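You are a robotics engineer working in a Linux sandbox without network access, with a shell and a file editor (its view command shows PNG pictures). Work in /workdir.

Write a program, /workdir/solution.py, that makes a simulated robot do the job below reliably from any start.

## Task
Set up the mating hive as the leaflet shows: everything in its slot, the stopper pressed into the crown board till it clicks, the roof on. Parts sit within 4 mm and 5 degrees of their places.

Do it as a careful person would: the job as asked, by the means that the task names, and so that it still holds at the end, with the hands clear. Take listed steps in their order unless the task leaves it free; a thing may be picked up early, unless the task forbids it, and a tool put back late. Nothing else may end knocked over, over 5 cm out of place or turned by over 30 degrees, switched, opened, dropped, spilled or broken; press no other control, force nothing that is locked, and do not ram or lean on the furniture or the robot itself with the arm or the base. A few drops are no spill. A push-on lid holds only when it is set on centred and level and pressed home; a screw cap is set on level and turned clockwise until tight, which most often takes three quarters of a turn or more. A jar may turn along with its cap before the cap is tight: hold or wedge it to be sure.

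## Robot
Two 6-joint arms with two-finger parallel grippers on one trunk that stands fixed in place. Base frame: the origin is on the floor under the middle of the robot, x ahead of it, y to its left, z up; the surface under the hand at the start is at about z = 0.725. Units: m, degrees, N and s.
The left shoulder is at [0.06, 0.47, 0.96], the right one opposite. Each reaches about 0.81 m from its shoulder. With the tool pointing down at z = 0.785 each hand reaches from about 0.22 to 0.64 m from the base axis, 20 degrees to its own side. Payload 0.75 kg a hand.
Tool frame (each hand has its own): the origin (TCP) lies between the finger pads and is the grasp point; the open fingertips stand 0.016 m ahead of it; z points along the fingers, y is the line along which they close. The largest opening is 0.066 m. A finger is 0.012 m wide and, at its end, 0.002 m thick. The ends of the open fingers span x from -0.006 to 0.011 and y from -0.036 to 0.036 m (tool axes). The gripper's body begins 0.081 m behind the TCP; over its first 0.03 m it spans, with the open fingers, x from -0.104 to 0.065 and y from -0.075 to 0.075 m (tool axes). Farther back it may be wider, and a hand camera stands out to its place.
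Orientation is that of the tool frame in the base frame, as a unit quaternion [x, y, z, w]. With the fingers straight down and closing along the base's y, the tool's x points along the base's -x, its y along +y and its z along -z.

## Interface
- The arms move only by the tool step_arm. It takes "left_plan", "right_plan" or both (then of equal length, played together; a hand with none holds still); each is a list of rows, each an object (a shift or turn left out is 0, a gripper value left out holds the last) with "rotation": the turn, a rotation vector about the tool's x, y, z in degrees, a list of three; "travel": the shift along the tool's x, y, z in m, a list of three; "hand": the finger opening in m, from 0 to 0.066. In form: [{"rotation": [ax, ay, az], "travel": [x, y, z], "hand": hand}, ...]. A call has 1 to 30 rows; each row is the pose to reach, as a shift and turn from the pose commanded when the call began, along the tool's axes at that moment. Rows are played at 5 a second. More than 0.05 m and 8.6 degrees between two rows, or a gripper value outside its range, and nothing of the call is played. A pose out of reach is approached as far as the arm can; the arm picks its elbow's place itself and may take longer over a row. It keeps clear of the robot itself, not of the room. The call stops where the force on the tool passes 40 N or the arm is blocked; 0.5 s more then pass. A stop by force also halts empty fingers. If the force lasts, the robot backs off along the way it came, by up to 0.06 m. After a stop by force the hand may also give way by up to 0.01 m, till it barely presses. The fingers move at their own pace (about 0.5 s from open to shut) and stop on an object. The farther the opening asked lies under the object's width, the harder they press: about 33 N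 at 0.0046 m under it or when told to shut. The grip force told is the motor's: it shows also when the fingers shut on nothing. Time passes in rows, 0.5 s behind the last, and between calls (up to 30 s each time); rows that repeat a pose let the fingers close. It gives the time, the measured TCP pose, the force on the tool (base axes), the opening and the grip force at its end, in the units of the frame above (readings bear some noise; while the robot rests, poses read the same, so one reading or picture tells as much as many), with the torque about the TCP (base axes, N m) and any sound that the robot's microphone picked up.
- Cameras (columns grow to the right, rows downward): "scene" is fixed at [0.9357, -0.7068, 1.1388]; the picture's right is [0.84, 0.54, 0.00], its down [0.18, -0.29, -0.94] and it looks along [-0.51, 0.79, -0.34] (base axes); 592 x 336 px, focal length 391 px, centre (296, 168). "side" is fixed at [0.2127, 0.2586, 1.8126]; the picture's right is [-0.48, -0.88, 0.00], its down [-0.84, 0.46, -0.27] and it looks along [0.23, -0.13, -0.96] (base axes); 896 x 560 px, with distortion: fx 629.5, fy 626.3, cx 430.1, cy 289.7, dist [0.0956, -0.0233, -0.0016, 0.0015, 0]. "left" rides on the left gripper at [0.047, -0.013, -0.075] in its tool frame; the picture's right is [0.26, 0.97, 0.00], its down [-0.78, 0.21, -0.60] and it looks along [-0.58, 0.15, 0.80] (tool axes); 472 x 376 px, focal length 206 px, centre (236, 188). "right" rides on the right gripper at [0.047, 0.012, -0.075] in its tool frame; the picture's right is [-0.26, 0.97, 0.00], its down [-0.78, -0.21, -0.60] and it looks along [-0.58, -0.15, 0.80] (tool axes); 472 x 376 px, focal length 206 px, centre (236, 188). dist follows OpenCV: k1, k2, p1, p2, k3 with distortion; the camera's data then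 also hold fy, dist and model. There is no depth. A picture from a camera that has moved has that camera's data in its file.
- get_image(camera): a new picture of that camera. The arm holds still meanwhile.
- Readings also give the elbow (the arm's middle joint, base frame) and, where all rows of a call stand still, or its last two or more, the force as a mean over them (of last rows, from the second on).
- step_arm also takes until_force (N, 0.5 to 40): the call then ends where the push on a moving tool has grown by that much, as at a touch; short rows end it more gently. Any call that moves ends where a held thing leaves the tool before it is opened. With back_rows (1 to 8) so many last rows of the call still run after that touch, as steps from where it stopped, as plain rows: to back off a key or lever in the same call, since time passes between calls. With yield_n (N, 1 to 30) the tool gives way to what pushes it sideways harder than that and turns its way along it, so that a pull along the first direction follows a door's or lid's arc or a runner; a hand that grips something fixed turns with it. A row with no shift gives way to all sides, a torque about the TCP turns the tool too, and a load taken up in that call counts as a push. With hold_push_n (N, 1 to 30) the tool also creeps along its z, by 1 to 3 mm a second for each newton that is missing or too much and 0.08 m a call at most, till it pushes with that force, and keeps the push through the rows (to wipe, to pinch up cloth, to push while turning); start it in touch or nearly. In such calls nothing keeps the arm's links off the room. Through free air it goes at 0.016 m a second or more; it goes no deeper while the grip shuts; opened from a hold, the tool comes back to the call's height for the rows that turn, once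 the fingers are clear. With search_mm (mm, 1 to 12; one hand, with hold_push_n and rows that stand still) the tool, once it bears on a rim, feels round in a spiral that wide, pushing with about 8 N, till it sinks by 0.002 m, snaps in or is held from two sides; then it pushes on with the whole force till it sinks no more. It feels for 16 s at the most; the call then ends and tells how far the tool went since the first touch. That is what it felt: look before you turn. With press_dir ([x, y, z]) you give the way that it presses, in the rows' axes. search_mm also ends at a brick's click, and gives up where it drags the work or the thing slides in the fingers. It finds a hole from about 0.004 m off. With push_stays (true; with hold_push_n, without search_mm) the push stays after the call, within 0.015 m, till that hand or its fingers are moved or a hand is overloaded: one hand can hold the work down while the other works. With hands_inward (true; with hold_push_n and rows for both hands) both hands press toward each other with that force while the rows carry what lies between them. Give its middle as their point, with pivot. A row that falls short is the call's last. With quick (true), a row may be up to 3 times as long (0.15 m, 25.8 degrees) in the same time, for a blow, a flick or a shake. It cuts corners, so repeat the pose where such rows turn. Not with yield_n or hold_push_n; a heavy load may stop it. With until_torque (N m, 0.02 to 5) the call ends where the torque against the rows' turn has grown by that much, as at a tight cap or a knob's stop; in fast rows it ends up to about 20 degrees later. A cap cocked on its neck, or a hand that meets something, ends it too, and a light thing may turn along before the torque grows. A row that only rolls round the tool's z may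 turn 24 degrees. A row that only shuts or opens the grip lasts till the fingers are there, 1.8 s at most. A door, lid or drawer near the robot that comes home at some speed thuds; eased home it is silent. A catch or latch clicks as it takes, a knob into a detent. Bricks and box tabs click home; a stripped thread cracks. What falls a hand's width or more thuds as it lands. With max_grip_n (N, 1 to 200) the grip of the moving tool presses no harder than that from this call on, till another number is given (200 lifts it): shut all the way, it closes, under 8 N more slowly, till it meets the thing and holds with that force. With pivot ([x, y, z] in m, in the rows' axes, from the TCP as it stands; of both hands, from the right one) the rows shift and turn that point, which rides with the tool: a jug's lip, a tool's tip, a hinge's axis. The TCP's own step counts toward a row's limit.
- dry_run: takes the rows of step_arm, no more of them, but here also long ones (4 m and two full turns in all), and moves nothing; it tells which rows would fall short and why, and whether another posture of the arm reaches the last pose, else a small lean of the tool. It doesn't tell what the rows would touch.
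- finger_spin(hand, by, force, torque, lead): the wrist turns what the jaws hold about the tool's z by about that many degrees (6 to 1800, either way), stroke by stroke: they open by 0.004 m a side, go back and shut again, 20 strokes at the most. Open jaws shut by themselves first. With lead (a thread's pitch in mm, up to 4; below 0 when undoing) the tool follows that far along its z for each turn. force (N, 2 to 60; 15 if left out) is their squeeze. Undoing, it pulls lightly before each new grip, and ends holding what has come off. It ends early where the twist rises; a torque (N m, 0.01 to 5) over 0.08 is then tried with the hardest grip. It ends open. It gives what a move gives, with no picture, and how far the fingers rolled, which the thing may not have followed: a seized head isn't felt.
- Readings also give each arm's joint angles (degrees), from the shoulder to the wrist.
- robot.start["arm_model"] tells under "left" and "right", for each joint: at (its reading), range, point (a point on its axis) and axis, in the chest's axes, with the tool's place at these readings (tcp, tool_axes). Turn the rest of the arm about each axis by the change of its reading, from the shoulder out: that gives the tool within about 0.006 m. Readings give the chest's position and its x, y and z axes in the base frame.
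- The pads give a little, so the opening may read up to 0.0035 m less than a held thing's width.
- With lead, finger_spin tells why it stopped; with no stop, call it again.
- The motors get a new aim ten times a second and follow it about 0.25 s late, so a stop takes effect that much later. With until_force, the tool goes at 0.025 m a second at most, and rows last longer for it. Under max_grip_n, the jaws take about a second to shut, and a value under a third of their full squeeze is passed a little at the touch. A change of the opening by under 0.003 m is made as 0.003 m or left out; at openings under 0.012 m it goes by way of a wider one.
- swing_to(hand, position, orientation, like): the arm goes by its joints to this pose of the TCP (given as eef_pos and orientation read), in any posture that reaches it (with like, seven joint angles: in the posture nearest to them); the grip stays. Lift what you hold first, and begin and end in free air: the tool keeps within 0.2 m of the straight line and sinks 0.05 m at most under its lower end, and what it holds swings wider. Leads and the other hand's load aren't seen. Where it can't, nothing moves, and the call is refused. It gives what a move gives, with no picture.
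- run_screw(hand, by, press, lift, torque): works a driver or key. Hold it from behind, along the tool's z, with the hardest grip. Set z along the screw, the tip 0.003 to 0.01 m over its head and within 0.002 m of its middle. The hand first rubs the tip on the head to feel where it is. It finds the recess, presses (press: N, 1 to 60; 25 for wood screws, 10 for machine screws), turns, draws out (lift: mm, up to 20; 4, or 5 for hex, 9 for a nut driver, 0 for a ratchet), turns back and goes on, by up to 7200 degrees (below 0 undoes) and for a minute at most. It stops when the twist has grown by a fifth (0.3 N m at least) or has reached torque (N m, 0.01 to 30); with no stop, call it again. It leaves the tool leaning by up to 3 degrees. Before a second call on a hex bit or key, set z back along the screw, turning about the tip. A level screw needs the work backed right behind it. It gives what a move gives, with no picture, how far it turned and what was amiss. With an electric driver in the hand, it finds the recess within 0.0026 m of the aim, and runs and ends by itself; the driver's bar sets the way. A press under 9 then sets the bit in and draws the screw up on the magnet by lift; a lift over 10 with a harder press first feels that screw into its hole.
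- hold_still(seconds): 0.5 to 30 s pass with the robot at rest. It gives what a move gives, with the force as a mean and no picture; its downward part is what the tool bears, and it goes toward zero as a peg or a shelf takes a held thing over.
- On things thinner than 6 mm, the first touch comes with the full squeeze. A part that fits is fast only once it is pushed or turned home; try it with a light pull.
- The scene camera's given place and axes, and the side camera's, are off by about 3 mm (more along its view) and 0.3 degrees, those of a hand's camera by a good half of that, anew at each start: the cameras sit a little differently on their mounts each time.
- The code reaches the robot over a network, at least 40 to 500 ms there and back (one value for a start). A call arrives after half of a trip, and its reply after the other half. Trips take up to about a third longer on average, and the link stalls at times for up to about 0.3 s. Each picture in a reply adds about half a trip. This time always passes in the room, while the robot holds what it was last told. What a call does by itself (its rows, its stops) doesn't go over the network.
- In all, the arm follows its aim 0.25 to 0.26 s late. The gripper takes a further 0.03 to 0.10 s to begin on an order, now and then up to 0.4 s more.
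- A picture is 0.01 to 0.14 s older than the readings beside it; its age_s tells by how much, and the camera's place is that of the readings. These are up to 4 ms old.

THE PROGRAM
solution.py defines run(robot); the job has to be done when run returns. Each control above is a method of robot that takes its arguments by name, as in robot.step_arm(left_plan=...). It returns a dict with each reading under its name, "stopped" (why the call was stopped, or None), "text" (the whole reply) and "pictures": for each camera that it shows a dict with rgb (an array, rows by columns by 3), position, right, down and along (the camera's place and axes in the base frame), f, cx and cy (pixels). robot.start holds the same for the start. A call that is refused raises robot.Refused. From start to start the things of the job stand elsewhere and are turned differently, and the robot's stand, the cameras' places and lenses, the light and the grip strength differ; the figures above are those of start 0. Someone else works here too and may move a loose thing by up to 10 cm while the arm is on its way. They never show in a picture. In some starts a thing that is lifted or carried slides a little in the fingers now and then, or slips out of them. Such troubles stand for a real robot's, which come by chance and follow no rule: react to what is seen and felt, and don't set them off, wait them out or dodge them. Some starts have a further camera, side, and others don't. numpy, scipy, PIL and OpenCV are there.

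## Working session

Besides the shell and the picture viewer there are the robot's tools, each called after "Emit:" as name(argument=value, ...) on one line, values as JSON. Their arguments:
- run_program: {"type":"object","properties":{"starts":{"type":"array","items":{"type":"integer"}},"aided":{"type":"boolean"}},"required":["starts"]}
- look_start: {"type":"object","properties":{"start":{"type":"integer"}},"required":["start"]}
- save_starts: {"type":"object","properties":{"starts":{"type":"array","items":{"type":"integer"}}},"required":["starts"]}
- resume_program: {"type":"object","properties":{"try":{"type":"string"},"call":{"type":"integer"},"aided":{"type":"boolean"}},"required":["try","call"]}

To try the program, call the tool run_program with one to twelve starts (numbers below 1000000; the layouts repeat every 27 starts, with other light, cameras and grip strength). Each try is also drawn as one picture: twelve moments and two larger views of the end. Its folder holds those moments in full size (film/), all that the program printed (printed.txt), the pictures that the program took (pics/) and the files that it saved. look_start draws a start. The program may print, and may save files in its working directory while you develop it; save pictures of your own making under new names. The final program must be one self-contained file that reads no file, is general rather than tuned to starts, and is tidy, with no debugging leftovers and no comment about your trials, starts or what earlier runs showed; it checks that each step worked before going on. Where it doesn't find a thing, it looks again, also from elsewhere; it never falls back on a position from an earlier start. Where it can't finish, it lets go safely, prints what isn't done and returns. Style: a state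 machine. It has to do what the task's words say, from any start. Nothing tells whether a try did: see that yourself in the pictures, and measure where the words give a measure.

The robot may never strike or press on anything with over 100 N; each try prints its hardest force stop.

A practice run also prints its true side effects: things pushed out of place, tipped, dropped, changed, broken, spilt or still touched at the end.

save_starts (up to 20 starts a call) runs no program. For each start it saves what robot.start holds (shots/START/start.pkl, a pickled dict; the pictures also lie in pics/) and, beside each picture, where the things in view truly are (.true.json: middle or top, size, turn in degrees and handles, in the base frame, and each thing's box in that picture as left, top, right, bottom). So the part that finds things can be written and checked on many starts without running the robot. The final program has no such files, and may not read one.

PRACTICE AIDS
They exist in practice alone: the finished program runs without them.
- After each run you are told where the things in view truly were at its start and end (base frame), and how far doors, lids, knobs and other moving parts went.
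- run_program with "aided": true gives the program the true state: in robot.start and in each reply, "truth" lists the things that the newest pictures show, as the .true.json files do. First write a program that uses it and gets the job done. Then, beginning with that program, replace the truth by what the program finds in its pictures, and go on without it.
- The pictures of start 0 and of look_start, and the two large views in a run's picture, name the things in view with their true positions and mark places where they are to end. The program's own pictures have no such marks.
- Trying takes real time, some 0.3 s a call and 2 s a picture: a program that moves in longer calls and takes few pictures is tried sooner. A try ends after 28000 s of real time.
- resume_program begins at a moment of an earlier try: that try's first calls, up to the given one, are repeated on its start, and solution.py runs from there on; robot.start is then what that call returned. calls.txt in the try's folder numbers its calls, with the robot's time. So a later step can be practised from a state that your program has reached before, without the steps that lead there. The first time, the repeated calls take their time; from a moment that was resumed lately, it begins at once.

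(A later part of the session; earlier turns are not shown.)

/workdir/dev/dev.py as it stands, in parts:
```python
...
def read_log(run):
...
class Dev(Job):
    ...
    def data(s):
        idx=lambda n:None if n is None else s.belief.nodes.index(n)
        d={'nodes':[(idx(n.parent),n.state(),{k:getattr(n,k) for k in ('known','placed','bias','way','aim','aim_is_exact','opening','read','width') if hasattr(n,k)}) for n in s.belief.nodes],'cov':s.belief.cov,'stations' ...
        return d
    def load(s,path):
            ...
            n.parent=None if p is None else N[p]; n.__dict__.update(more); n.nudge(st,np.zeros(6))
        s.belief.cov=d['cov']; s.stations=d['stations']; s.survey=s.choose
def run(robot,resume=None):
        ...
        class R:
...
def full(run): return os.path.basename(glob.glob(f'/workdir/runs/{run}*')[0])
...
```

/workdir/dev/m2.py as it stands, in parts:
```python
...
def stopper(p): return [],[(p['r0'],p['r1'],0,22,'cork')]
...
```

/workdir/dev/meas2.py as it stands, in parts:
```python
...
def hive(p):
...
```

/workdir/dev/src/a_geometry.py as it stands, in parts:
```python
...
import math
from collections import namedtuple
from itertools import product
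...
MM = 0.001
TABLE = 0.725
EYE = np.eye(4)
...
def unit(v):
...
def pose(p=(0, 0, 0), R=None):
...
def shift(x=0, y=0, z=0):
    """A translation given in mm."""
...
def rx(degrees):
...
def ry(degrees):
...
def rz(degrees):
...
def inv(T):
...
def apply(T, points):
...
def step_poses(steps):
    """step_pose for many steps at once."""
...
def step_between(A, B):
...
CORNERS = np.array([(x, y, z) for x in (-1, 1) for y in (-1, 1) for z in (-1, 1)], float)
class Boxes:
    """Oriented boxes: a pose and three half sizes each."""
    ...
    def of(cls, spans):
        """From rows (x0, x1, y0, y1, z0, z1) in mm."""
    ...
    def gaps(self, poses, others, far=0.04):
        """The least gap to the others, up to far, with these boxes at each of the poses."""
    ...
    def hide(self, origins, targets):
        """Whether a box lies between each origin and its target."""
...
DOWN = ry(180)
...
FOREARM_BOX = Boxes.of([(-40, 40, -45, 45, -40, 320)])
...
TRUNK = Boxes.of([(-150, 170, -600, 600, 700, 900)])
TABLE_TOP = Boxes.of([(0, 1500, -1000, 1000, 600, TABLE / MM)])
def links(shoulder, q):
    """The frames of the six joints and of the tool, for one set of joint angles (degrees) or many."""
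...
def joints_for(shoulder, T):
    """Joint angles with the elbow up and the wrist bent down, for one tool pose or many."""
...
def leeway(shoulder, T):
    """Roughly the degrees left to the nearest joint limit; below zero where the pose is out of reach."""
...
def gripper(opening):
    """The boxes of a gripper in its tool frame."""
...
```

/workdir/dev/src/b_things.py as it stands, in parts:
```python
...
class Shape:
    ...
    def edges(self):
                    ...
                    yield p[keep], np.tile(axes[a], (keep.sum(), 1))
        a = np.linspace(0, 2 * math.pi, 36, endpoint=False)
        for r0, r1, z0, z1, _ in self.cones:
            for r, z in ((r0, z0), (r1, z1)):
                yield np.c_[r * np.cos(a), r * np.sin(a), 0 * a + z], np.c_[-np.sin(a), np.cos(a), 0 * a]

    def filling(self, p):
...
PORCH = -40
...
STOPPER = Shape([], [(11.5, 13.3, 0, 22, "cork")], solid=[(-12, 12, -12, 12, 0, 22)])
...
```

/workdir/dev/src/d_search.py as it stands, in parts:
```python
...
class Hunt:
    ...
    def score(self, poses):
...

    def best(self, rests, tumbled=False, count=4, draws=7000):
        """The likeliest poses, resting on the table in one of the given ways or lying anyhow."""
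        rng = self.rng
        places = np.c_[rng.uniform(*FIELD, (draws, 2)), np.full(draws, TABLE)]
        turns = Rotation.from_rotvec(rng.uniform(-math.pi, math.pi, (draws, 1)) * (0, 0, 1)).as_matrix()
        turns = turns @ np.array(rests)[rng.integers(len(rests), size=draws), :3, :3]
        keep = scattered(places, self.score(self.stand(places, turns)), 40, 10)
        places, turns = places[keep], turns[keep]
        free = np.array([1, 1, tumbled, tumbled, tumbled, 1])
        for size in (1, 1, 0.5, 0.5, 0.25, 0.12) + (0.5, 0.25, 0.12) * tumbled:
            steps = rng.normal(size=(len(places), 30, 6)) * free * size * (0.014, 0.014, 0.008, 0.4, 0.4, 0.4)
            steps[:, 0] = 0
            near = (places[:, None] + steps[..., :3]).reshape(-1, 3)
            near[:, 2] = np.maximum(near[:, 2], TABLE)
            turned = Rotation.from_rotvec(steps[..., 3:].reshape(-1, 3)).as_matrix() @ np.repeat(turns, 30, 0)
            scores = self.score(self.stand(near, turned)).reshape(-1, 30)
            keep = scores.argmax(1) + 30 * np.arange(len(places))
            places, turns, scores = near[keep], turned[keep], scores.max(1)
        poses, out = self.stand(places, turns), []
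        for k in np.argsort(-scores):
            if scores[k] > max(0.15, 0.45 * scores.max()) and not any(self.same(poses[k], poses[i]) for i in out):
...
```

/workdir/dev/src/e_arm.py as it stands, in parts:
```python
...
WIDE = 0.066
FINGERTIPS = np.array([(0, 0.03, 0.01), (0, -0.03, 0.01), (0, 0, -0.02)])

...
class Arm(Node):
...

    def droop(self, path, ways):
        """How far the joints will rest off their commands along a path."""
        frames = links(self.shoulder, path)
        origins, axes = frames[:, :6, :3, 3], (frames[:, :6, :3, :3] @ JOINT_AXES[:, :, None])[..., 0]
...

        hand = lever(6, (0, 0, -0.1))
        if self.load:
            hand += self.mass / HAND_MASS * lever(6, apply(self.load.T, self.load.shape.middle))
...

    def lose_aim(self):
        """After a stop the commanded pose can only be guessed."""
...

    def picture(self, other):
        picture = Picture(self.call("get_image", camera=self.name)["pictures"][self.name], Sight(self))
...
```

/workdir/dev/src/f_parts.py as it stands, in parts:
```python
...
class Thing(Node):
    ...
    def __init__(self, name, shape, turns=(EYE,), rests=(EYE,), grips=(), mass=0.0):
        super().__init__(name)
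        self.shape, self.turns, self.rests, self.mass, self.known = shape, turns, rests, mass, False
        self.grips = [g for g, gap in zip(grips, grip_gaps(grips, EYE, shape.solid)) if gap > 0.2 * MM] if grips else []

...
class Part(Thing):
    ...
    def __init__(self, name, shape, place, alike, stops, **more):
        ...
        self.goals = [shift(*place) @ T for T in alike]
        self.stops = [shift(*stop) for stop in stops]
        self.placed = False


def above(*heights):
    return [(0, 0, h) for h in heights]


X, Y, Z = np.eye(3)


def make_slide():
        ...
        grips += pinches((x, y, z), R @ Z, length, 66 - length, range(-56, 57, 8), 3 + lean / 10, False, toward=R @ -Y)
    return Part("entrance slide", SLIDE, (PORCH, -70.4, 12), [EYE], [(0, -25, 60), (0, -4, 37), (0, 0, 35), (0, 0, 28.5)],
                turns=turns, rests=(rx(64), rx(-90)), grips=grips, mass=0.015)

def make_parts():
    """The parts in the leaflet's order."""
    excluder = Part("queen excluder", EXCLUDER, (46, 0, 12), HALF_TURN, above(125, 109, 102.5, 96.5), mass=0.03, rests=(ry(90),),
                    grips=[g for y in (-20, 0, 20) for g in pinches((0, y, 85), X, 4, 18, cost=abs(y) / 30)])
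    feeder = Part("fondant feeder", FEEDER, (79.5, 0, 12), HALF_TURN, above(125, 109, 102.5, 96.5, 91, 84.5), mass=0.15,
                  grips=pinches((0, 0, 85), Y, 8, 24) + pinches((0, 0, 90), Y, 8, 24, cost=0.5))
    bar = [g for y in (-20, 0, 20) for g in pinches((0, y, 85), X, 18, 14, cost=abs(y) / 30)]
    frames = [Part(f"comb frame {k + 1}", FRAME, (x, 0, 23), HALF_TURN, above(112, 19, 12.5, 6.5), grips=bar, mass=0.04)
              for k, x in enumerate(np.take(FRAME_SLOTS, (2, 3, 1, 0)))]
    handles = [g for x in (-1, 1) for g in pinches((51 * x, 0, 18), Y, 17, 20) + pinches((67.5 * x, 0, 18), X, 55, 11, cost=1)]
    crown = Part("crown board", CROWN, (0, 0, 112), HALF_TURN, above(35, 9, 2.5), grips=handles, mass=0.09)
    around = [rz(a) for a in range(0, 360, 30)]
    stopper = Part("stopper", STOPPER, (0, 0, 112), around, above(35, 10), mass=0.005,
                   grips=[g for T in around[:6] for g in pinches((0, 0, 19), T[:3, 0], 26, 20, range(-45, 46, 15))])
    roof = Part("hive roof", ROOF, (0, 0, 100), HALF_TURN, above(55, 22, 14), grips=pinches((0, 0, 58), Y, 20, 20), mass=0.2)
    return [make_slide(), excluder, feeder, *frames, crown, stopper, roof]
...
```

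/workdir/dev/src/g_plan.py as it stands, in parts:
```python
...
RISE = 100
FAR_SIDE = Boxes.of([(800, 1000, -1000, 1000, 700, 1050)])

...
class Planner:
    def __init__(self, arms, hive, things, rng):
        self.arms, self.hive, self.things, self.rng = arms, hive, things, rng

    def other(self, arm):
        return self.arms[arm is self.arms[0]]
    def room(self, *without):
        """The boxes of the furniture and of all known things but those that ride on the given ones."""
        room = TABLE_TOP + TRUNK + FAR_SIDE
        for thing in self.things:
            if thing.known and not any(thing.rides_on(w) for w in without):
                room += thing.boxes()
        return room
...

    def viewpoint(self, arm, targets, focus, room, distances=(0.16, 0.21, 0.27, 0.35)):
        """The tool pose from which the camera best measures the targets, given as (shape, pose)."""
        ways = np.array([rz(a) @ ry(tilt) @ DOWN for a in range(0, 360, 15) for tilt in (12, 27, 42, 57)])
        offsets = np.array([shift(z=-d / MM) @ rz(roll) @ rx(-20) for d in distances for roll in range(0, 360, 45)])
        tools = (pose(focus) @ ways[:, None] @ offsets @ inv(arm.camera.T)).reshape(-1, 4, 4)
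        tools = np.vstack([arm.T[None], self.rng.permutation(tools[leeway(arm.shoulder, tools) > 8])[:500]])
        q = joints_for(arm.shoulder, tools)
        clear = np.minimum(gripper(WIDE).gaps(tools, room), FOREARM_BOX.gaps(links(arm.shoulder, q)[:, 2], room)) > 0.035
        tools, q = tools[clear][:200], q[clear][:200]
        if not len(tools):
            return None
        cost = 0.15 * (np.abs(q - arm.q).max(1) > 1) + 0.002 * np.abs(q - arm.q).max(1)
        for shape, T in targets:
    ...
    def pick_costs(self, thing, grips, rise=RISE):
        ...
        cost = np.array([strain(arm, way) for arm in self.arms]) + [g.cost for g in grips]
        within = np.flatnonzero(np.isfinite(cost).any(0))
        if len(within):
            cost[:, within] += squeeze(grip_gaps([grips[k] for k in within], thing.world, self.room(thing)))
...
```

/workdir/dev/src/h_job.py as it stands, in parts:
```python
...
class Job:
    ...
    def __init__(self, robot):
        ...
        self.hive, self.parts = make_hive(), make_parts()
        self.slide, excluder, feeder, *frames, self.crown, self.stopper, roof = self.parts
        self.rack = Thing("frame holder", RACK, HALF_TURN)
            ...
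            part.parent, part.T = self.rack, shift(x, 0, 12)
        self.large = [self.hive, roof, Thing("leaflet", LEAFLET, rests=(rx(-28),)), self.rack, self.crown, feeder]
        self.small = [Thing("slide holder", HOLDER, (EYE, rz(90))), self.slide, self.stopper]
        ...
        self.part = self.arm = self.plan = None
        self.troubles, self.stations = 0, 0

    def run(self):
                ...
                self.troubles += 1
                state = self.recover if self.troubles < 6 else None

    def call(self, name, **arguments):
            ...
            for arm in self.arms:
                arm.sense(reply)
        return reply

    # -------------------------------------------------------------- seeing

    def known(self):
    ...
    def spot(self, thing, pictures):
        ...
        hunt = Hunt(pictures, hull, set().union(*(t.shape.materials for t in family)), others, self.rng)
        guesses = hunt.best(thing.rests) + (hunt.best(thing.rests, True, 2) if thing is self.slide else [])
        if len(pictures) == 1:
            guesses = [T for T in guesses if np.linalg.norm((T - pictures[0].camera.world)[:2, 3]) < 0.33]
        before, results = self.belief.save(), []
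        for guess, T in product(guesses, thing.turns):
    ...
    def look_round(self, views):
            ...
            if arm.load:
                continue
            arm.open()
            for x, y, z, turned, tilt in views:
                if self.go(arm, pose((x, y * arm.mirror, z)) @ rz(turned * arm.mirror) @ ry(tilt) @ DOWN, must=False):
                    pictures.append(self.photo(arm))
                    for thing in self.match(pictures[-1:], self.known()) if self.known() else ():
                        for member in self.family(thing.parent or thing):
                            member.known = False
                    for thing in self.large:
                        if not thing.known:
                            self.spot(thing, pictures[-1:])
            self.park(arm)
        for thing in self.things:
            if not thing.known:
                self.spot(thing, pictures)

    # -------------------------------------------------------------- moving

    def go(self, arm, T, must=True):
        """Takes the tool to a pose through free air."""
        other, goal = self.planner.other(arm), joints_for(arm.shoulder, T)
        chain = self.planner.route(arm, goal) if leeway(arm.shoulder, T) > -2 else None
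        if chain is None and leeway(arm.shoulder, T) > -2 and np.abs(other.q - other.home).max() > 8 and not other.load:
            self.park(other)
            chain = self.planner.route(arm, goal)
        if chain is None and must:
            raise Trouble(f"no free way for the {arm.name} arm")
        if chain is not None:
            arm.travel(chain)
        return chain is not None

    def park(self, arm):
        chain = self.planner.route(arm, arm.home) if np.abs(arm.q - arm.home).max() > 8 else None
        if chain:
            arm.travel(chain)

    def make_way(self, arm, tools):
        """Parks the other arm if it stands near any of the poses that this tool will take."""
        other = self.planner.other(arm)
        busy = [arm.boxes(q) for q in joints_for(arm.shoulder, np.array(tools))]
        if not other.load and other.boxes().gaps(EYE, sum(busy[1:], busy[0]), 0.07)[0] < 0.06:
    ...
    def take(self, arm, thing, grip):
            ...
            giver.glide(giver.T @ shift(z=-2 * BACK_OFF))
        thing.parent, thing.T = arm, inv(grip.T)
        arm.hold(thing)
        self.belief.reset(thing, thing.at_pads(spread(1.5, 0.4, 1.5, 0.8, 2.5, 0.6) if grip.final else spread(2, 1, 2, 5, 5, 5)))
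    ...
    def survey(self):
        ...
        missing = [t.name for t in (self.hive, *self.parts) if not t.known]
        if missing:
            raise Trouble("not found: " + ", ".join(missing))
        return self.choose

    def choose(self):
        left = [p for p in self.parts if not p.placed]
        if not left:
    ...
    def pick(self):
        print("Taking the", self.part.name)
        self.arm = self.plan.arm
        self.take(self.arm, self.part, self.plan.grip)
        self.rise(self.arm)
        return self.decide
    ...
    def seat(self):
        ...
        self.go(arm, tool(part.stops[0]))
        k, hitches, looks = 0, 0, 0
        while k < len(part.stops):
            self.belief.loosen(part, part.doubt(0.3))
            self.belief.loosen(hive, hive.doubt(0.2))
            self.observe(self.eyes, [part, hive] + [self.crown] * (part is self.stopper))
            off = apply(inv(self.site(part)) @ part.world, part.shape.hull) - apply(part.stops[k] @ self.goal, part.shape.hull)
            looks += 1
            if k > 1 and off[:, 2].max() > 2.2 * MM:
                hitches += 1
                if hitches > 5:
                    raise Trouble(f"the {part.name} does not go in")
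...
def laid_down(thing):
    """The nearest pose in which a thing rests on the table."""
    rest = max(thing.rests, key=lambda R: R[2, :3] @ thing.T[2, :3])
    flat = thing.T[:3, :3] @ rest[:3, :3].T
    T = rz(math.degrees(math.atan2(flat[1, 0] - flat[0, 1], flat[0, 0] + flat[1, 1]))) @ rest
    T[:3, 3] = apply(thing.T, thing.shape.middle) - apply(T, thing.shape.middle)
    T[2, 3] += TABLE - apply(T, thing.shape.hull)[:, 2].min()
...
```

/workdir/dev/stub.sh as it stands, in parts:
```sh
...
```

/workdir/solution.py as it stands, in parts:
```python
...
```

Emit:
resume_program(try="017_start7", call=563, aided=true)

```text
start 7: the program ran to its end; ended at 1015 s after 56 calls; force stops 1, the hardest at 40 N; side effects: mh cork is still touched; picture: runs/021_start7/film.png
truly, at the start (base frame, m): mating hive middle [0.401, 0.02, 0.784], turned 174.0 degrees; fondant feeder middle [0.278, -0.131, 0.773], turned -116.0 degrees; comb frame middle [0.441, -0.148, 0.781], turned -76.0 degrees; comb frame middle [0.451, -0.191, 0.781], turned -76.0 degrees; comb frame middle [0.462, -0.234, 0.781], turned -76.0 degrees; comb frame middle [0.473, -0.276, 0.781], turned -76.0 degrees; queen excluder middle [0.482, -0.315, 0.786], turned -76.0 degrees; entrance slide middle [0.392, -0.393, 0.73], turned 13.0 degrees; crown board middle [0.502, 0.337, 0.736], turned -86.0 degrees; hive roof middle [0.336, 0.306, 0.758], turned -90.0 degrees; stopper middle [0.632, -0.207, 0.736], turned -119.0 degrees; frame holder middle [0.461, -0.229, 0.738], turned -76.0 degrees; slide holder middle [0.31, -0.25, 0.741], turned 0.0 degrees; leaflet middle [0.712, 0.114, 0.858], turned -83.0 degrees
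truly, at the end (base frame, m): mating hive middle [0.403, 0.022, 0.784], turned 174.0 degrees; comb frame middle [0.452, 0.006, 0.793], turned 174.0 degrees; comb frame middle [0.485, 0.002, 0.793], turned 174.0 degrees; entrance slide middle [0.449, 0.084, 0.765], turned 174.0 degrees; crown board middle [0.403, 0.011, 0.848], turned 174.0 degrees; hive roof middle [0.336, 0.306, 0.758], turned -90.0 degrees; stopper middle [0.403, 0.011, 0.848], turned -62.0 degrees; leaflet middle [0.712, 0.114, 0.858], turned -83.0 degrees; frame holder middle [0.461, -0.229, 0.738], turned -76.0 degrees; slide holder middle [0.31, -0.25, 0.741], turned 0.0 degrees
 2.8 -2.3]
 573   945s    width 23.8
 576   949s match r stoppe 0.74/32  0.0s stoppe[3. 1. 1.] y+54 t1/0
 580   960s match rl stoppe 0.42/41 hive 0.58/320 board 0.57/355 | off [-0.3  0.2 34.3] [0.3 0.1 0.6]  0.6s stoppe[-1.  2. -1.] y+54 t0/1 hive[-2.  1.  1.] y+0 t0/0
 585   969s    lower True [1.4 1.3 0.5] miss 2.0 F [-4.5 -4.9 -0.9]
 587   969s match rl stoppe 0.27/27 hive 0.58/290 board 0.55/307 | off [-2.9 -1.4 10.1] [ 0.1 -0.1 -0. ]  0.5s stoppe[-2.  2. -1.] y+54 t0/2 hive[-2.  1.  1.] y+0 t0/0
 593   976s match rl stoppe 0.47/28 hive 0.59/283 board 0.58/288 | off [-0.2  4.3 10.8] [ 2.5 -0.2  0.2]  0.5s stoppe[-2. -1.  0.] y+54 t2/2 hive[-2.  0.  0.] y-0 t0/0
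 599   983s match rl stoppe 0.19/29 hive 0.60/275 board 0.55/300 | off [-0.9  0.2  9.6] [-0.1  0.  -0.1]  0.5s stoppe[-2. -1.  0.] y+54 t0/4 hive[-3.  0.  0.] y-0 t0/0
 602   988s    lower True [ 0.1 -0.   2.4] miss 0.9 F [-4.1 -6.8  2.6]
 609   997s match rl stoppe 0.54/23 hive 0.62/423 board 0.59/346 | off [-0.3 -1.2  2.4] [-0.2  0.1 -0.1]  0.5s stoppe[-1.  1.  1.] y+55 t0/0 hive[-1.  0.  1.] y+0 t0/0
 613  1004s 3 [ 0.4 -0.7 10.7] [0.33, -0.43, 9.65] [1.  0.9 1.8] 0.6 [('crow', [0.402, 0.011, 0.848], 0), ('stop', [0.402, 0.012, 0.85], 1)] []
 614  1006s 6 [-3.8 -3.7  8.2] [-2.96, -4.07, 7.61] [0.7 0.5 1.8] 0.3 [('crow', [0.402, 0.011, 0.848], 0), ('stop', [0.402, 0.012, 0.85], 0)] []
 615  1008s 9 [-3.3 -4.9 15.8] [-2.76, -4.62, 15.66] [1.3 0.3 1.1] 0.4 [('crow', [0.402, 0.012, 0.848], 0), ('stop', [0.403, 0.012, 0.849], 2)] []
   [616] heard: snap
 616  1010s 12 [-4.9 -7.3 21.9] [-4.83, -7.33, 22.24] [ 1.7 -0.   0.4] 0.3 [('crow', [0.402, 0.012, 0.848], 0), ('stop', [0.403, 0.011, 0.848], 3)] []
 617  1012s 15 [ 4.8  7.  10.6] [5.03, 6.59, 10.38] [0.6 0.2 0.8] 0.2 [('crow', [0.402, 0.012, 0.848], 0), ('stop', [0.402, 0.011, 0.848], 0)] []
 618  1014s 18 [ 6.5  8.5 12.5] [5.48, 8.29, 12.66] [-0.1 -0.7  0.7] 0.5 [('crow', [0.402, 0.011, 0.848], 0), ('stop', [0.402, 0.011, 0.848], 0)] []
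   [619] stops so far: 1, the hardest at 40 N | stopped in row 4 (right hand): the force on the tool passed its limit at 40 N (the readings are from after the stop); the commanded pose is now the measured one
Trouble: the right arm was stopped: stopped in row 4 (right hand): the force on the tool passed its limit at 40 N (the readings are from after the stop); the commanded pose is now the measured one
 619  1015s END placed ['slide', 'exclud', 'feeder', 'fr1', 'fr2', 'fr3', 'fr4', 'board'] troubles 1 real 60s
```

```bash
cd /workdir/dev; python3 - <<'E'
def edit(p,*pairs):
    s=open(p).read()
    for a,b in pairs:
        assert s.count(a)==1,(p,a,s.count(a))
        s=s.replace(a,b)
    open(p,'w').write(s)
edit('src/b_things.py',("""        a = np.linspace(0, 2 * math.pi, 36, endpoint=False)
        for r0, r1, z0, z1, _ in self.cones:
            for r, z in ((r0, z0), (r1, z1)):
                yield np.c_[r * np.cos(a), r * np.sin(a), 0 * a + z], np.c_[-np.sin(a), np.cos(a), 0 * a]
""","""        out = np.array([rz(a)[:3, 0] for a in range(0, 360, 5)])
        for r0, r1, z0, z1, _ in self.cones:
            foot, top = r0 * out + z0 * axes[2], r1 * out + z1 * axes[2]
            for rim in (foot, top):
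                yield rim[::2], np.cross(axes[2], out[::2])
            for z in np.arange(z0 + self.STEP, z1, self.STEP):
                yield foot + (top - foot) * (z - z0) / (z1 - z0), unit(top - foot)
"""))
edit('src/e_arm.py',("""    def droop(self, path, ways):
        \"\"\"How far the joints will rest off their commands along a path.\"\"\"
""","""    def droop(self, path, ways, push=0):
        \"\"\"How far the joints will rest off their commands along a path, the fingertips pushing down with so many N.\"\"\"
"""),
("""        hand = lever(6, (0, 0, -0.1))
""","""        hand = lever(6, (0, 0, -0.1)) - push / (9.81 * HAND_MASS) * lever(6, TIP[:3, 3])
"""),
("""FINGERTIPS = np""","""TIP = shift(3.5, 0, 16)
FINGERTIPS = np"""),
("""    def lose_aim(self):""","""    def bear_down(self, T, push):
        \"\"\"With the tool held up near a pose, makes the fingertips push straight down.\"\"\"
        q = joints_for(self.shoulder, T[None])
        goal = links(self.shoulder, q - self.error - self.droop(q, 0 * q, push))[0, -1]
        self.play(self.aim @ step_poses(np.outer((0.3, 0.6, 0.85, 1, 1, 1), step_between(self.aim, goal))))

    def lose_aim(self):"""),
("""    def picture(self, other):""","""    def has_lost_load(self):
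        return self.load is not None and self.width < 0.4 * self.held_width

    def picture(self, other):"""))
edit('src/f_parts.py',
("""        self.stops = [shift(*stop) for stop in stops]
        self.placed = False
""","""        self.stops = [shift(*stop) for stop in stops]
        self.placed = False
        showing = apply(self.goals[0], shape.hull)[:, 2] > 0.095
        self.marks = shape.hull[showing] if showing.any() else shape.hull

    def off(self, T, goal):
        \"\"\"How far the corners that show in the hive are from their places.\"\"\"
        if self.shape is STOPPER:
            return apply(T, self.shape.middle[None]) - apply(goal, self.shape.middle[None])
        return apply(T, self.marks) - apply(goal, self.marks)
"""),
("""[(0, -25, 60), (0, -4, 37), (0, 0, 35), (0, 0, 28.5)],
""","""
                [(0, -25, 60), (0, -4, 37), *above(35, 28.5, 0)],
"""),
("(PORCH, -70.4, 12), [EYE], \n","(PORCH, -70.4, 12), [EYE],\n"),
("above(125, 109, 102.5, 96.5), mass=0.03","above(125, 109, 102.5, 96.5, 0), mass=0.03"),
("above(125, 109, 102.5, 96.5, 91, 84.5)","above(125, 109, 102.5, 96.5, 91, 84.5, 0)"),
("above(112, 19, 12.5, 6.5)","above(112, 19, 12.5, 6.5, 0)"),
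("above(35, 9, 2.5)","above(35, 9, 0)"),
("above(35, 10), mass","above(35, 10, 2), mass"),
("""(0, 0, 100), HALF_TURN, above(55, 22, 14)""","""(0, 0, 103), HALF_TURN, above(52, 19, 0)"""),
)
edit('src/g_plan.py',
("""        self.arms, self.hive, self.things, self.rng = arms, hive, things, rng
""","""        self.arms, self.hive, self.things, self.rng = arms, hive, things, rng
        self.searching, self.shunned = False, Counter()
"""),
("""        room = TABLE_TOP + TRUNK + FAR_SIDE
""","""        room = TABLE_TOP + TRUNK + FAR_SIDE
        if self.searching:
            room += ANYTHING
"""),
("""FAR_SIDE = Boxes""","""ANYTHING = Boxes.of([(0, 1000, -700, 700, 700, 870)])
FAR_SIDE = Boxes"""),
("""    def viewpoint(self, arm, targets, focus, room, distances=(0.16, 0.21, 0.27, 0.35)):
        \"\"\"The tool pose from which the camera best measures the targets, given as (shape, pose).\"\"\"
        ways = np.array([rz(a) @ ry(tilt) @ DOWN for a in range(0, 360, 15) for tilt in (12, 27, 42, 57)])
        offsets = np.array([shift(z=-d / MM) @ rz(roll) @ rx(-20) for d in distances for roll in range(0, 360, 45)])
        tools = (pose(focus) @ ways[:, None] @ offsets @ inv(arm.camera.T)).reshape(-1, 4, 4)
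        tools = np.vstack([arm.T[None], self.rng.permutation(tools[leeway(arm.shoulder, tools) > 8])[:500]])
        q = joints_for(arm.shoulder, tools)
        clear = np.minimum(gripper(WIDE).gaps(tools, room), FOREARM_BOX.gaps(links(arm.shoulder, q)[:, 2], room)) > 0.035
        tools, q = tools[clear][:200], q[clear][:200]
        if not len(tools):
            return None
""","""    def lookouts(self, arm, focus, room, distances, tilts, more=()):
        \"\"\"Tool poses in free air from which the camera looks at a point.\"\"\"
        ways = np.array([rz(a) @ ry(tilt) @ DOWN for a in range(0, 360, 15) for tilt in tilts])
        offsets = np.array([shift(z=-d) @ rz(roll) @ rx(-20) for d in distances for roll in range(0, 360, 45)])
        tools = (pose(focus) @ ways[:, None] @ offsets @ inv(arm.camera.T)).reshape(-1, 4, 4)
        tools = np.array([*more, *self.rng.permutation(tools[leeway(arm.shoulder, tools) > 8])[:500]]).reshape(-1, 4, 4)
        forearms = links(arm.shoulder, joints_for(arm.shoulder, tools))[:, 2]
        return tools[np.minimum(gripper(WIDE).gaps(tools, room), FOREARM_BOX.gaps(forearms, room)) > 0.035][:200]

    def fresh_view(self, focus, pictures):
        \"\"\"An empty hand and its pose for looking at a point from near, and from elsewhere than in the pictures.\"\"\"
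        options = []
        for arm in (arm for arm in self.arms if not arm.load):
            room = self.room() + self.other(arm).boxes() if self.other(arm).load else self.room()
            for tool in self.lookouts(arm, focus, room, (250, 300, 360, 440), (10, 20, 30, 40)):
                eye = (tool @ arm.camera.T)[:3, 3]
                apart = min([0.16] + [np.linalg.norm(eye - p.camera.world[:3, 3]) for p in pictures])
                hidden = room.hide(eye[None], focus + CORNERS[1::2] * (0.04, 0.04, 0.01)).mean()
                effort = np.abs(joints_for(arm.shoulder, tool) - arm.q).max() / 4000
                options.append((np.linalg.norm(eye - focus) / 2 - apart + hidden / 4 + effort, arm, tool))
        return min(options, key=lambda option: option[0])[1:] if options else (None, None)

    def viewpoint(self, arm, targets, focus, room):
        \"\"\"The tool pose from which the camera best measures the targets, given as (shape, pose).\"\"\"
        tools = self.lookouts(arm, focus, room, (160, 210, 270, 350), (12, 27, 42, 57), [arm.T])
        if not len(tools):
            return None
        q = joints_for(arm.shoulder, tools)
"""),
("""        within = np.flatnonzero(np.isfinite(cost).any(0))
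""","""        cost += [[self.shunned[arm, id(g)] for g in grips] for arm in self.arms]
        within = np.flatnonzero(np.isfinite(cost).any(0))
"""))
edit('src/a_geometry.py',("from collections import namedtuple","from collections import Counter, namedtuple"))
edit('src/d_search.py',
("""    def best(self, rests, tumbled=False, count=4, draws=7000):
        \"\"\"The likeliest poses, resting on the table in one of the given ways or lying anyhow.\"\"\"
        rng = self.rng
        places = np.c_[rng.uniform(*FIELD, (draws, 2)), np.full(draws, TABLE)]
        turns = Rotation.from_rotvec(rng.uniform(-math.pi, math.pi, (draws, 1)) * (0, 0, 1)).as_matrix()
        turns = turns @ np.array(rests)[rng.integers(len(rests), size=draws), :3, :3]
        keep = scattered(places, self.score(self.stand(places, turns)), 40, 10)
        places, turns = places[keep], turns[keep]
""","""    def best(self, rests, tumbled=False, count=4, draws=7000):
        \"\"\"The likeliest poses, resting on the table in one of the given ways or lying anyhow.\"\"\"
        rng = self.rng
        places = np.c_[rng.uniform(*FIELD, (draws, 2)), np.full(draws, TABLE)]
        turns = Rotation.from_rotvec(rng.uniform(-math.pi, math.pi, (draws, 1)) * (0, 0, 1)).as_matrix()
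        turns = turns @ np.array(rests)[rng.integers(len(rests), size=draws), :3, :3]
        return self.climb(places, turns, tumbled, count)

    def fallen(self, T, draws=15000):
        \"\"\"The likeliest poses after a fall from the given one, on top of whatever was below.\"\"\"
        rng, middle = self.rng, apply(T, self.middle)
        places = np.c_[middle[:2] + rng.normal(size=(draws, 2)) * 0.04, rng.uniform(TABLE, min(middle[2], TABLE + 0.14) + MM, draws)]
        turns = Rotation.from_rotvec(rng.normal(size=(draws, 3)) * rng.choice((0.1, 0.4, 1.5), (draws, 1))).as_matrix()
        return self.climb(places, turns @ T[:3, :3], True, 4)

    def climb(self, places, turns, tumbled, count):
        rng = self.rng
        keep = scattered(places, self.score(self.stand(places, turns)), 40, 10)
        places, turns = places[keep], turns[keep]
"""))
edit('src/h_job.py',
("""        self.troubles, self.stations = 0, 0
""","""        self.troubles, self.stations, self.clicked = 0, 0, False
"""),
("state = self.recover if self.troubles < 6 else None","state = self.recover if self.troubles < 8 else None"),
("""                arm.sense(reply)
        return reply
""","""                arm.sense(reply)
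            if self.part is self.stopper and any(sound in reply["text"] for sound in ("snap", "click")):
                self.clicked = True
        return reply
"""),
("""        guesses = hunt.best(thing.rests) + (hunt.best(thing.rests, True, 2) if thing is self.slide else [])
""","""        guesses = hunt.best(thing.rests) + (hunt.best(thing.rests, True, 2) if thing is self.slide else [])
        if thing.handled:
            guesses += [thing.world, *hunt.fallen(thing.world)]
"""),
("""        thing.parent, thing.T = arm, inv(grip.T)
""","""        thing.parent, thing.T, thing.handled = arm, inv(grip.T), thing is not self.hive
"""),
("""            self.park(arm)
        for thing in self.things:
            if not thing.known:
                self.spot(thing, pictures)
""","""            self.park(arm)
        for thing in self.things:
            if not thing.known:
                self.spot(thing, pictures)

    def look_for(self, thing):
        \"\"\"Looks from several sides at the place where a thing was last.\"\"\"
        focus, pictures = np.r_[thing.centre()[:2], TABLE + 0.04], []
        for _ in range(4):
            arm, tool = self.planner.fresh_view(focus, pictures)
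            if arm is None:
                return
            arm.open()
            self.make_way(arm, [tool])
            if self.go(arm, tool, must=False):
                pictures.append(self.photo(arm))
                self.match(pictures[-1:], self.known())
                if len(pictures) > 1 and self.spot(thing, pictures):
                    return
"""),
("""        k, hitches, looks = 0, 0, 0
        while k < len(part.stops):
""","""        k, hitches, looks = 0, 0, 0
        while True:
"""),
("""            off = apply(inv(self.site(part)) @ part.world, part.shape.hull) - apply(part.stops[k] @ self.goal, part.shape.hull)
            looks += 1
            if k > 1 and off[:, 2].max() > 2.2 * MM:
                hitches += 1
""","""            at, goal = inv(self.site(part)) @ part.world, part.stops[k] @ self.goal
            looks += 1
            if k > 1 and part.off(at, goal)[:, 2].max() > (4 if part is self.roof else 2.4) * MM:
                hitches += 1
"""),
("""                continue
            arm.settle(tool(part.stops[k]), (2.5 if k == 0 else 0.8) * MM, points)
            if np.abs(off[:, :2]).max() < (6 if k == 0 else 1.8) * MM or looks > 3:
                k, looks = k + 1, 0
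                self.lower(arm, tool(part.stops[k] if k < len(part.stops) else EYE), points)
        return self.press if part is self.stopper else self.leave

    def press(self):
        reply = self.call("step_arm", **{self.arm.name + "_plan": [{}] * 25}, hold_push_n=25,
                          press_dir=(self.arm.T[:3, :3].T @ -Z).tolist())
        print(reply["text"])
        self.arm.lose_aim()
        return self.leave

    def leave(self):
        arm, part = self.arm, self.part
        self.let_go(arm, self.hive)
        arm.open()
        self.observe(self.eyes, [part, self.hive])
        part.placed = True
        return self.choose

    def recover(self):
        return None
""","""                continue
            if k == len(part.stops) - 1:
                return self.leave
            off = np.abs(apply(at, part.shape.hull) - apply(goal, part.shape.hull))[:, :2].max()
            arm.settle(tool(part.stops[k]), (2.5 if k == 0 else 0.8) * MM, points)
            if off < (6 if k == 0 else 1.8) * MM or looks > 3:
                k, looks = k + 1, 0
                self.lower(arm, tool(part.stops[k]), points)

    def leave(self):
        \"\"\"Lets the part go and sees that it stays in its place.\"\"\"
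        arm, part = self.arm, self.part
        self.let_go(arm, self.hive)
        arm.open()
        self.observe(self.eyes, [part, self.hive] + [self.crown] * (part is self.stopper))
        off = part.off(inv(self.site(part)) @ part.world, part.stops[-1] @ self.goal)
        if np.linalg.norm(off.mean(0)) > 3.2 * MM or off[:, 2].max() > 4.5 * MM:
            raise Trouble(f"the {part.name} is not in its place")
        if part is self.stopper:
            return self.press
        part.placed = True
        if part is not self.crown:
            part.T = self.goal
        return self.choose

    def press(self):
        \"\"\"Pushes on the stopper with the shut fingers, harder and harder, till it clicks.\"\"\"
        arm = self.arm
        home = pose(apply(self.site(self.stopper) @ self.goal, Z * STOPPER.high[2]), arm.T[:3, :3]) @ inv(TIP)
        arm.grip(0)
        arm.settle(shift(z=12) @ home, 1.5 * MM)
        arm.glide(shift(z=4) @ home, pace=0.004, learn=0)
        for push in (8, 14, 20, 25, 30):
            if not self.clicked:
                arm.bear_down(home, push)
        arm.bear_down(home, 0)
        arm.glide(shift(z=BACK_OFF) @ home, learn=0)
        if not self.clicked:
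            raise Trouble("the stopper did not click")
        self.stopper.placed, self.stopper.T = True, self.goal
        return self.choose

    def recover(self):
        \"\"\"Gets the hands clear and finds again what is not where it was.\"\"\"
        for arm in self.arms:
            if arm.has_lost_load():
                thing, arm.load, arm.mass = arm.load, None, 0
                thing.parent, thing.T, thing.known = None, thing.world, False
            elif arm.load:
                arm.load.known = True
        if self.hive.parent:
            self.put_down(self.hive.parent, laid_down(self.hive))
        lost = [t for t in self.things if not t.known]
        self.planner.searching = bool(lost)
        for arm in self.arms:
            self.rise(arm)
        for thing in lost:
            if not thing.known:
                self.look_for(thing)
        return self.survey
"""),
("""        if missing:
            raise Trouble("not found: " + ", ".join(missing))
        return self.choose
""","""        if missing:
            raise Trouble("not found: " + ", ".join(missing))
        self.planner.searching = False
        self.arm = next((arm for arm in self.arms if arm.load), None)
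        return self.decide if self.arm else self.choose
"""),
("self.stopper, roof = self.parts","self.stopper, self.roof = self.parts"),
("[self.hive, roof, Thing","[self.hive, self.roof, Thing"),
("""        self.arm = self.plan.arm
""","""        self.arm = self.plan.arm
        self.planner.shunned[self.arm, id(self.plan.grip)] += 0.5
"""),
("""    rest = max(thing.rests, key=lambda R: R[2, :3] @ thing.T[2, :3])
    flat = thing.T[:3, :3] @ rest[:3, :3].T
""","""    rest = max(thing.rests, key=lambda R: R[2, :3] @ thing.world[2, :3])
    flat = thing.world[:3, :3] @ rest[:3, :3].T
"""),
("T[:3, 3] = apply(thing.T, thing.shape.middle) - apply","T[:3, 3] = thing.centre() - apply"),
)
edit('src/f_parts.py',("""        self.shape, self.turns, self.rests, self.mass, self.known = shape, turns, rests, mass, False
""","""        self.shape, self.turns, self.rests, self.mass = shape, turns, rests, mass
        self.known = self.handled = False
"""))
edit('dev.py',("for k in ('known','placed',","for k in ('known','handled','placed',"),
("s.stations=d['stations']; s.survey=s.choose","s.stations=d['stations']"))
E
cat > edit.py <<'E'
def edit(p,*pairs):
    p='/workdir/dev/'+p; s=open(p).read()
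    for a,b in pairs:
        assert s.count(a)==1,(p,a,s.count(a))
        s=s.replace(a,b)
    open(p,'w').write(s)
E
./build.sh; python3 -c "import main"; ./stub.sh 017 563
```

```text
(no output)
```

Emit:
resume_program(try="017_start7", call=563, aided=true)

```text
start 7: the program ran to its end; ended at 1211 s after 176 calls; force stops 0; side effects: none; picture: runs/022_start7/film.png
truly, at the start (base frame, m): mating hive middle [0.401, 0.02, 0.784], turned 174.0 degrees; fondant feeder middle [0.278, -0.131, 0.773], turned -116.0 degrees; comb frame middle [0.441, -0.148, 0.781], turned -76.0 degrees; comb frame middle [0.451, -0.191, 0.781], turned -76.0 degrees; comb frame middle [0.462, -0.234, 0.781], turned -76.0 degrees; comb frame middle [0.473, -0.276, 0.781], turned -76.0 degrees; queen excluder middle [0.482, -0.315, 0.786], turned -76.0 degrees; entrance slide middle [0.392, -0.393, 0.73], turned 13.0 degrees; crown board middle [0.502, 0.337, 0.736], turned -86.0 degrees; hive roof middle [0.336, 0.306, 0.758], turned -90.0 degrees; stopper middle [0.632, -0.207, 0.736], turned -119.0 degrees; frame holder middle [0.461, -0.229, 0.738], turned -76.0 degrees; slide holder middle [0.31, -0.25, 0.741], turned 0.0 degrees; leaflet middle [0.712, 0.114, 0.858], turned -83.0 degrees
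truly, at the end (base frame, m): mating hive middle [0.404, 0.02, 0.784], turned 174.0 degrees; crown board middle [0.402, 0.009, 0.848], turned 174.0 degrees; hive roof middle [0.402, 0.008, 0.862], turned 174.0 degrees; stopper middle [0.402, 0.009, 0.848], turned -39.0 degrees; slide holder middle [0.31, -0.25, 0.741], turned 0.0 degrees; frame holder middle [0.461, -0.229, 0.738], turned -76.0 degrees
oof[-1.  1. -3.] y+0 t1/0
 667  1099s match l roof 0.67/175 | off [ 0.1 -3.7 -2.6] [-0.1 -0.8  0.4]  0.2s roof[ 0.  2. -3.] y+0 t1/0 hive[ 0. -0.  1.] y-0 t0/0
 669  1103s    lower True [-0.2  0.4 -0.5] miss 0.5 F [ 0.4 -0.5  1.3]
 670  1104s    width 19.6
 673  1108s match l roof 0.77/117  0.1s roof[-0.  1. -2.] y+0 t1/0
 676  1111s match lr roof 0.72/328 hive 0.47/175 | off [ 0.8 -2.  52.9] [ 0.3 -0.2  0.6]  0.5s roof[-1.  1. -2.] y+0 t0/1 hive[ 0. -2.  1.] y-0 t1/0
 681  1120s    lower True [-0.1  0.4 -4.3] miss 2.1 F [ 2.4 -2.4 -1.2]
 683  1120s match lr roof 0.69/335 hive 0.62/76 | off [ 0.3  0.2 14.4] [-0.2 -0.1  0.2]  0.4s roof[ 0.  1. -2.] y-0 t1/1 hive[ 0. -2.  1.] y-0 t1/0
 690  1132s    lower False [-0.8 -3.6  6. ] miss 5.4 F [ 1.1 -2.6  4.9]
 692  1132s match lr roof 0.54/347 hive 0.62/69 | off [-1.2 -1.4 -0.8] [ 0.2 -1.6  0.3]  0.5s roof[ 0. -0. -3.] y-0 t1/1 hive[ 1. -3.  1.] y-0 t1/0
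 698  1140s match lr roof 0.70/451 hive 0.62/70 | off [-0.4 -1.8 -4. ] [ 0.2 -0.8  0.3]  0.5s roof[ 0.  0. -4.] y+0 t1/0 hive[-0. -3.  1.] y-0 t1/0
Trouble: the hive roof is not in its place
Taking the hive roof
 698  1140s take left hive roof tilt 20 q [-59.  41.  62.  17.  66. -58.] w 20.0
 701  1150s match l roof 0.76/242 | off [-0.1 -1.6 -4.4] [ 0.5 -0.6  0.4]  0.5s hive[-1. -3.  1.] y-0 t1/0 roof[-1.  0. -5.] y+0 t0/0
 704  1154s match l roof 0.76/194 | off [-0.1 -2.  -4.1] [ 0.2 -0.6  0.4]  0.2s roof[-1.  1. -4.] y+0 t0/0 hive[-1. -2.  1.] y-0 t1/0
 707  1160s    lower True [0.4 0.7 0.9] miss 0.9 F [-2.6  3.5  1.3]
 708  1162s    width 19.6
 711  1166s match l roof 0.74/122  0.1s roof[-2. -0. -4.] y+0 t1/0
 714  1168s match lr roof 0.71/336 hive 0.48/175 | off [ 0.4  0.  51.8] [0.3 0.3 0.1]  0.5s roof[-1. -0. -1.] y+0 t1/1 hive[ 0. -2.  1.] y+0 t1/0
 718  1176s    lower True [-0.8  0.9 -0.7] miss 1.7 F [ 5.5 -9.4 -3.2]
 720  1176s match lr roof 0.70/330 hive 0.63/77 | off [ 0.7 -1.2 18. ] [-0.3 -0.1 -0.1]  0.5s roof[-1. -0. -2.] y+0 t1/1 hive[-0. -2.  1.] y+0 t1/0
 727  1188s    lower True [-0.5  1.1 -0.3] miss 1.8 F [ 4.  -8.5 -3. ]
 729  1188s match lr roof 0.69/332 hive 0.58/71 | off [ 0.9 -1.4 -1. ] [ 0.5 -0.6  0.3]  0.4s roof[-1. -0. -2.] y+0 t0/0 hive[-0. -2.  1.] y-0 t1/0
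 736  1197s match lr roof 0.73/457 hive 0.63/71 | off [ 1.  -1.4 -1.7] [ 0.5 -0.4  0.4]  0.5s roof[-1. -0. -2.] y+0 t0/0 hive[-1. -2.  1.] y+0 t1/0
Done
 739  1210s END placed ['slide', 'exclud', 'feeder', 'fr1', 'fr2', 'fr3', 'fr4', 'board', 'stoppe', 'roof'] troubles 2 real 169s
```

```bash
cd /workdir/runs/022_start7; sed -n 2,36p printed.txt | cut -c1-220; cd ../../dev;  python3 - <<'E'
from dev import *
L=read_log('022_start7')
for i,(n,a,r) in enumerate(L,563):
    if isinstance(r,dict) and i>640 and n=='get_image':
        print(i,[(u['name'],u['centre'],u['tilt'],u['foot_top_z']) for u in r.get('truth') or () if u['name'] in('hive roof','mating hive')])
E
```

```text
Taking the stopper
 563     0s take right stopper tilt 15 q [25. 64. 45.  0. 56. -1.] w 26.0
 565   932s match r stoppe 0.74/55  0.1s holder[ 0. -0. -1.] y+0 t1/0 stoppe[ 2.  0. -1.] y+56 t0/0
 568   936s match r stoppe 0.66/65  0.1s stoppe[ 2.  1. -1.] y+56 t0/0
 570   941s    lower True [-0.3 -0.3 -0.7] miss 0.5 F [-8.1 -2.6  0.5]
 571   942s    width 23.9
 574   946s match r stoppe 0.72/37  0.1s stoppe[ 2.  2. -0.] y+55 t2/1
 578   958s match rl stoppe 0.49/56 hive 0.63/313 board 0.54/409 | off [-0.4 -0.1 40.6] [-2.  -0.1  0.6]  0.7s stoppe[-1. -0.  1.] y+56 t2/2 hive[-1.  1.  0.] y+0 t0/0
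 581   964s    lower True [-0.6  0.3  0.3] miss 0.7 F [1.7 1.7 1.5]
 583   964s match rl stoppe 0.18/40 hive 0.62/290 board 0.54/322 | off [-0.3 -0.7  9.9] [0.3 0.2 0.1]  0.6s stoppe[-1.  0.  0.] y+56 t0/0 hive[-1.  1.  0.] y-0 t0/0
 587   972s    lower True [-0.6  0.3 -0.2] miss 0.7 F [-2.6 -2.8  3.6]
 589   972s match rl stoppe 0.40/14 hive 0.64/256 board 0.55/277 | off [-0.6  2.5  2.9] [ 3.4 -0.1  0.2]  0.6s stoppe[-2. -2.  1.] y+56 t3/1 hive[-2.  0.  0.] y-0 t0/0
 596   981s match rl stoppe 0.51/54 hive 0.60/518 board 0.60/368 | off [1.1 1.9 2.5] [ 2.4 -0.8  0. ]  0.8s stoppe[-1. -0.  1.] y+33 t2/0 hive[-1.  1.  0.] y-0 t0/0
   [601] heard: snap
Taking the hive roof
 603   995s take left hive roof tilt 10 q [ -36.   19.  124.   12.   44. -136.] w 20.0
 605   999s match l roof 0.77/249  0.2s roof[-3. -1. -1.] y+1 t0/0
 608  1003s match l roof 0.79/185  0.1s roof[-2. -2. -1.] y+1 t0/0
 610  1007s    lower True [-0.6  0.6 -0.2] miss 1.0 F [-0.1 -1.8  2.9]
 611  1009s    width 19.6
 614  1012s match l roof 0.64/123  0.1s roof[-3. -1.  0.] y+1 t0/0
 621  1032s match lr roof 0.70/321 hive 0.43/178 | off [ 1.9 -3.7 50.1] [-0.1 -0.6  0.6]  0.5s roof[-2.  2. -1.] y+1 t0/0 hive[-1.  1.  1.] y-0 t0/0
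 627  1043s    lower True [-0.3 -0.2 -2.4] miss 1.2 F [-2.9  6.2 -3.2]
 629  1043s match lr roof 0.70/333 hive 0.62/79 | off [ 0.5 -0.  16.2] [-0.2 -0.2 -0.2]  0.4s roof[-2.  2. -1.] y-0 t0/0 hive[-1.  1.  1.] y+0 t0/0
 636  1055s    lower False [ 2.5 -2.8 12.6] miss 7.7 F [-5.8  8.3 14.7]
 638  1055s match lr roof 0.68/342 hive 0.56/72 | off [-2.8  2.1 12. ] [-0.5 -0.6  0.1]  0.4s roof[-2.  2. -2.] y+0 t1/0 hive[-1.  0.  1.] y-0 t0/0
 645  1064s match lr roof 0.68/355 hive 0.62/77 | off [-1.4 -0.2 18.2] [0.5 0.1 0.1]  0.4s roof[-2.  2. -3.] y+0 t0/1 hive[-2.  0.  1.] y-0 t0/0
 652  1075s    lower True [ 1.1  2.7 -1.1] miss 4.5 F [-0.1  0.4  4.3]
 654  1075s match lr roof 0.70/355 hive 0.62/71 | off [-0.4 -2.9 -2.7] [-0.3 -0.6  0.7]  0.4s roof[-3.  3. -3.] y+1 t1/0 hive[-2.  0.  1.] y-0 t0/0
 661  1084s match lr roof 0.74/495 hive 0.63/72 | off [ 0.2 -3.7 -2.7] [-0.  -0.5  0.6]  0.5s roof[-3.  2. -3.] y+1 t0/0 hive[-2. -0.  1.] y+0 t0/0
Trouble: the hive roof is not in its place
Taking the hive roof
 661  1084s take left hive roof tilt 10 q [-56.  43.  56.   8.  74. 127.] w 20.0
 664  1094s match l roof 0.69/209 | off [ 0.  -3.6 -2.7] [-0.1 -1.   0.5]  0.5s hive[-1. -1.  1.] y-0 t0/0 roof[-1.  1. -3.] y+0 t1/0
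 667  1099s match l roof 0.67/175 | off [ 0.1 -3.7 -2.6] [-0.1 -0.8  0.4]  0.2s roof[ 0.  2. -3.] y+0 t1/0 hive[ 0. -0.  1.] y-0 t0/0
644 [('mating hive', [0.403, 0.021, 0.784], 0, [0.725, 0.843]), ('hive roof', [0.403, 0.008, 0.883], 1, [0.847, 0.918])]
645 [('mating hive', [0.403, 0.021, 0.784], 0, [0.725, 0.843]), ('hive roof', [0.403, 0.008, 0.883], 1, [0.847, 0.918])]
653 [('mating hive', [0.403, 0.021, 0.784], 0, [0.725, 0.843]), ('hive roof', [0.403, 0.01, 0.862], 0, [0.829, 0.895])]
654 [('mating hive', [0.403, 0.021, 0.784], 0, [0.725, 0.843]), ('hive roof', [0.403, 0.01, 0.862], 0, [0.829, 0.895])]
660 [('mating hive', [0.403, 0.021, 0.784], 0, [0.725, 0.843]), ('hive roof', [0.402, 0.011, 0.862], 0, [0.829, 0.895])]
661 [('mating hive', [0.403, 0.021, 0.784], 0, [0.725, 0.843]), ('hive roof', [0.402, 0.011, 0.862], 0, [0.829, 0.895])]
664 [('mating hive', [0.403, 0.021, 0.784], 0, [0.725, 0.843]), ('hive roof', [0.402, 0.011, 0.862], 0, [0.829, 0.895])]
667 [('mating hive', [0.403, 0.021, 0.784], 0, [0.725, 0.843]), ('hive roof', [0.402, 0.011, 0.862], 0, [0.829, 0.895])]
673 [('mating hive', [0.403, 0.022, 0.784], 0, [0.725, 0.843]), ('hive roof', [0.402, 0.013, 0.931], 0, [0.897, 0.965])]
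675 [('mating hive', [0.403, 0.022, 0.784], 0, [0.725, 0.843]), ('hive roof', [0.401, 0.009, 0.917], 1, [0.882, 0.951])]
676 [('mating hive', [0.403, 0.022, 0.784], 0, [0.725, 0.843]), ('hive roof', [0.401, 0.009, 0.917], 1, [0.882, 0.951])]
682 [('mating hive', [0.403, 0.022, 0.784], 0, [0.725, 0.843]), ('hive roof', [0.401, 0.007, 0.878], 1, [0.844, 0.913])]
683 [('mating hive', [0.403, 0.022, 0.784], 0, [0.725, 0.843]), ('hive roof', [0.401, 0.007, 0.878], 1, [0.844, 0.913])]
691 [('mating hive', [0.403, 0.022, 0.784], 0, [0.725, 0.843]), ('hive roof', [0.404, 0.008, 0.866], 2, [0.829, 0.903])]
692 [('mating hive', [0.404, 0.021, 0.784], 0, [0.725, 0.843]), ('hive roof', [0.405, 0.008, 0.864], 1, [0.829, 0.898])]
697 [('mating hive', [0.404, 0.021, 0.784], 0, [0.725, 0.843]), ('hive roof', [0.403, 0.008, 0.862], 0, [0.829, 0.895])]
698 [('mating hive', [0.404, 0.021, 0.784], 0, [0.725, 0.843]), ('hive roof', [0.403, 0.008, 0.862], 0, [0.829, 0.895])]
701 [('mating hive', [0.404, 0.021, 0.784], 0, [0.725, 0.843]), ('hive roof', [0.403, 0.008, 0.862], 0, [0.829, 0.895])]
704 [('mating hive', [0.404, 0.021, 0.784], 0, [0.725, 0.843]), ('hive roof', [0.403, 0.008, 0.862], 0, [0.829, 0.895])]
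711 [('mating hive', [0.404, 0.021, 0.784], 0, [0.725, 0.843]), ('hive roof', [0.404, 0.01, 0.931], 0, [0.898, 0.965])]
713 [('mating hive', [0.404, 0.021, 0.784], 0, [0.725, 0.843]), ('hive roof', [0.403, 0.007, 0.915], 1, [0.881, 0.95])]
714 [('mating hive', [0.404, 0.021, 0.784], 0, [0.725, 0.843]), ('hive roof', [0.403, 0.007, 0.915], 1, [0.881, 0.95])]
719 [('mating hive', [0.404, 0.021, 0.784], 0, [0.725, 0.843]), ('hive roof', [0.403, 0.008, 0.882], 1, [0.848, 0.916])]
720 [('mating hive', [0.404, 0.021, 0.784], 0, [0.725, 0.843]), ('hive roof', [0.403, 0.008, 0.882], 1, [0.848, 0.916])]
728 [('mating hive', [0.404, 0.02, 0.784], 0, [0.725, 0.843]), ('hive roof', [0.403, 0.008, 0.863], 0, [0.829, 0.897])]
729 [('mating hive', [0.404, 0.02, 0.784], 0, [0.725, 0.843]), ('hive roof', [0.403, 0.008, 0.863], 0, [0.829, 0.897])]
735 [('mating hive', [0.404, 0.02, 0.784], 0, [0.725, 0.843]), ('hive roof', [0.402, 0.008, 0.862], 0, [0.829, 0.895])]
736 [('mating hive', [0.404, 0.02, 0.784], 0, [0.725, 0.843]), ('hive roof', [0.402, 0.008, 0.862], 0, [0.829, 0.895])]
```

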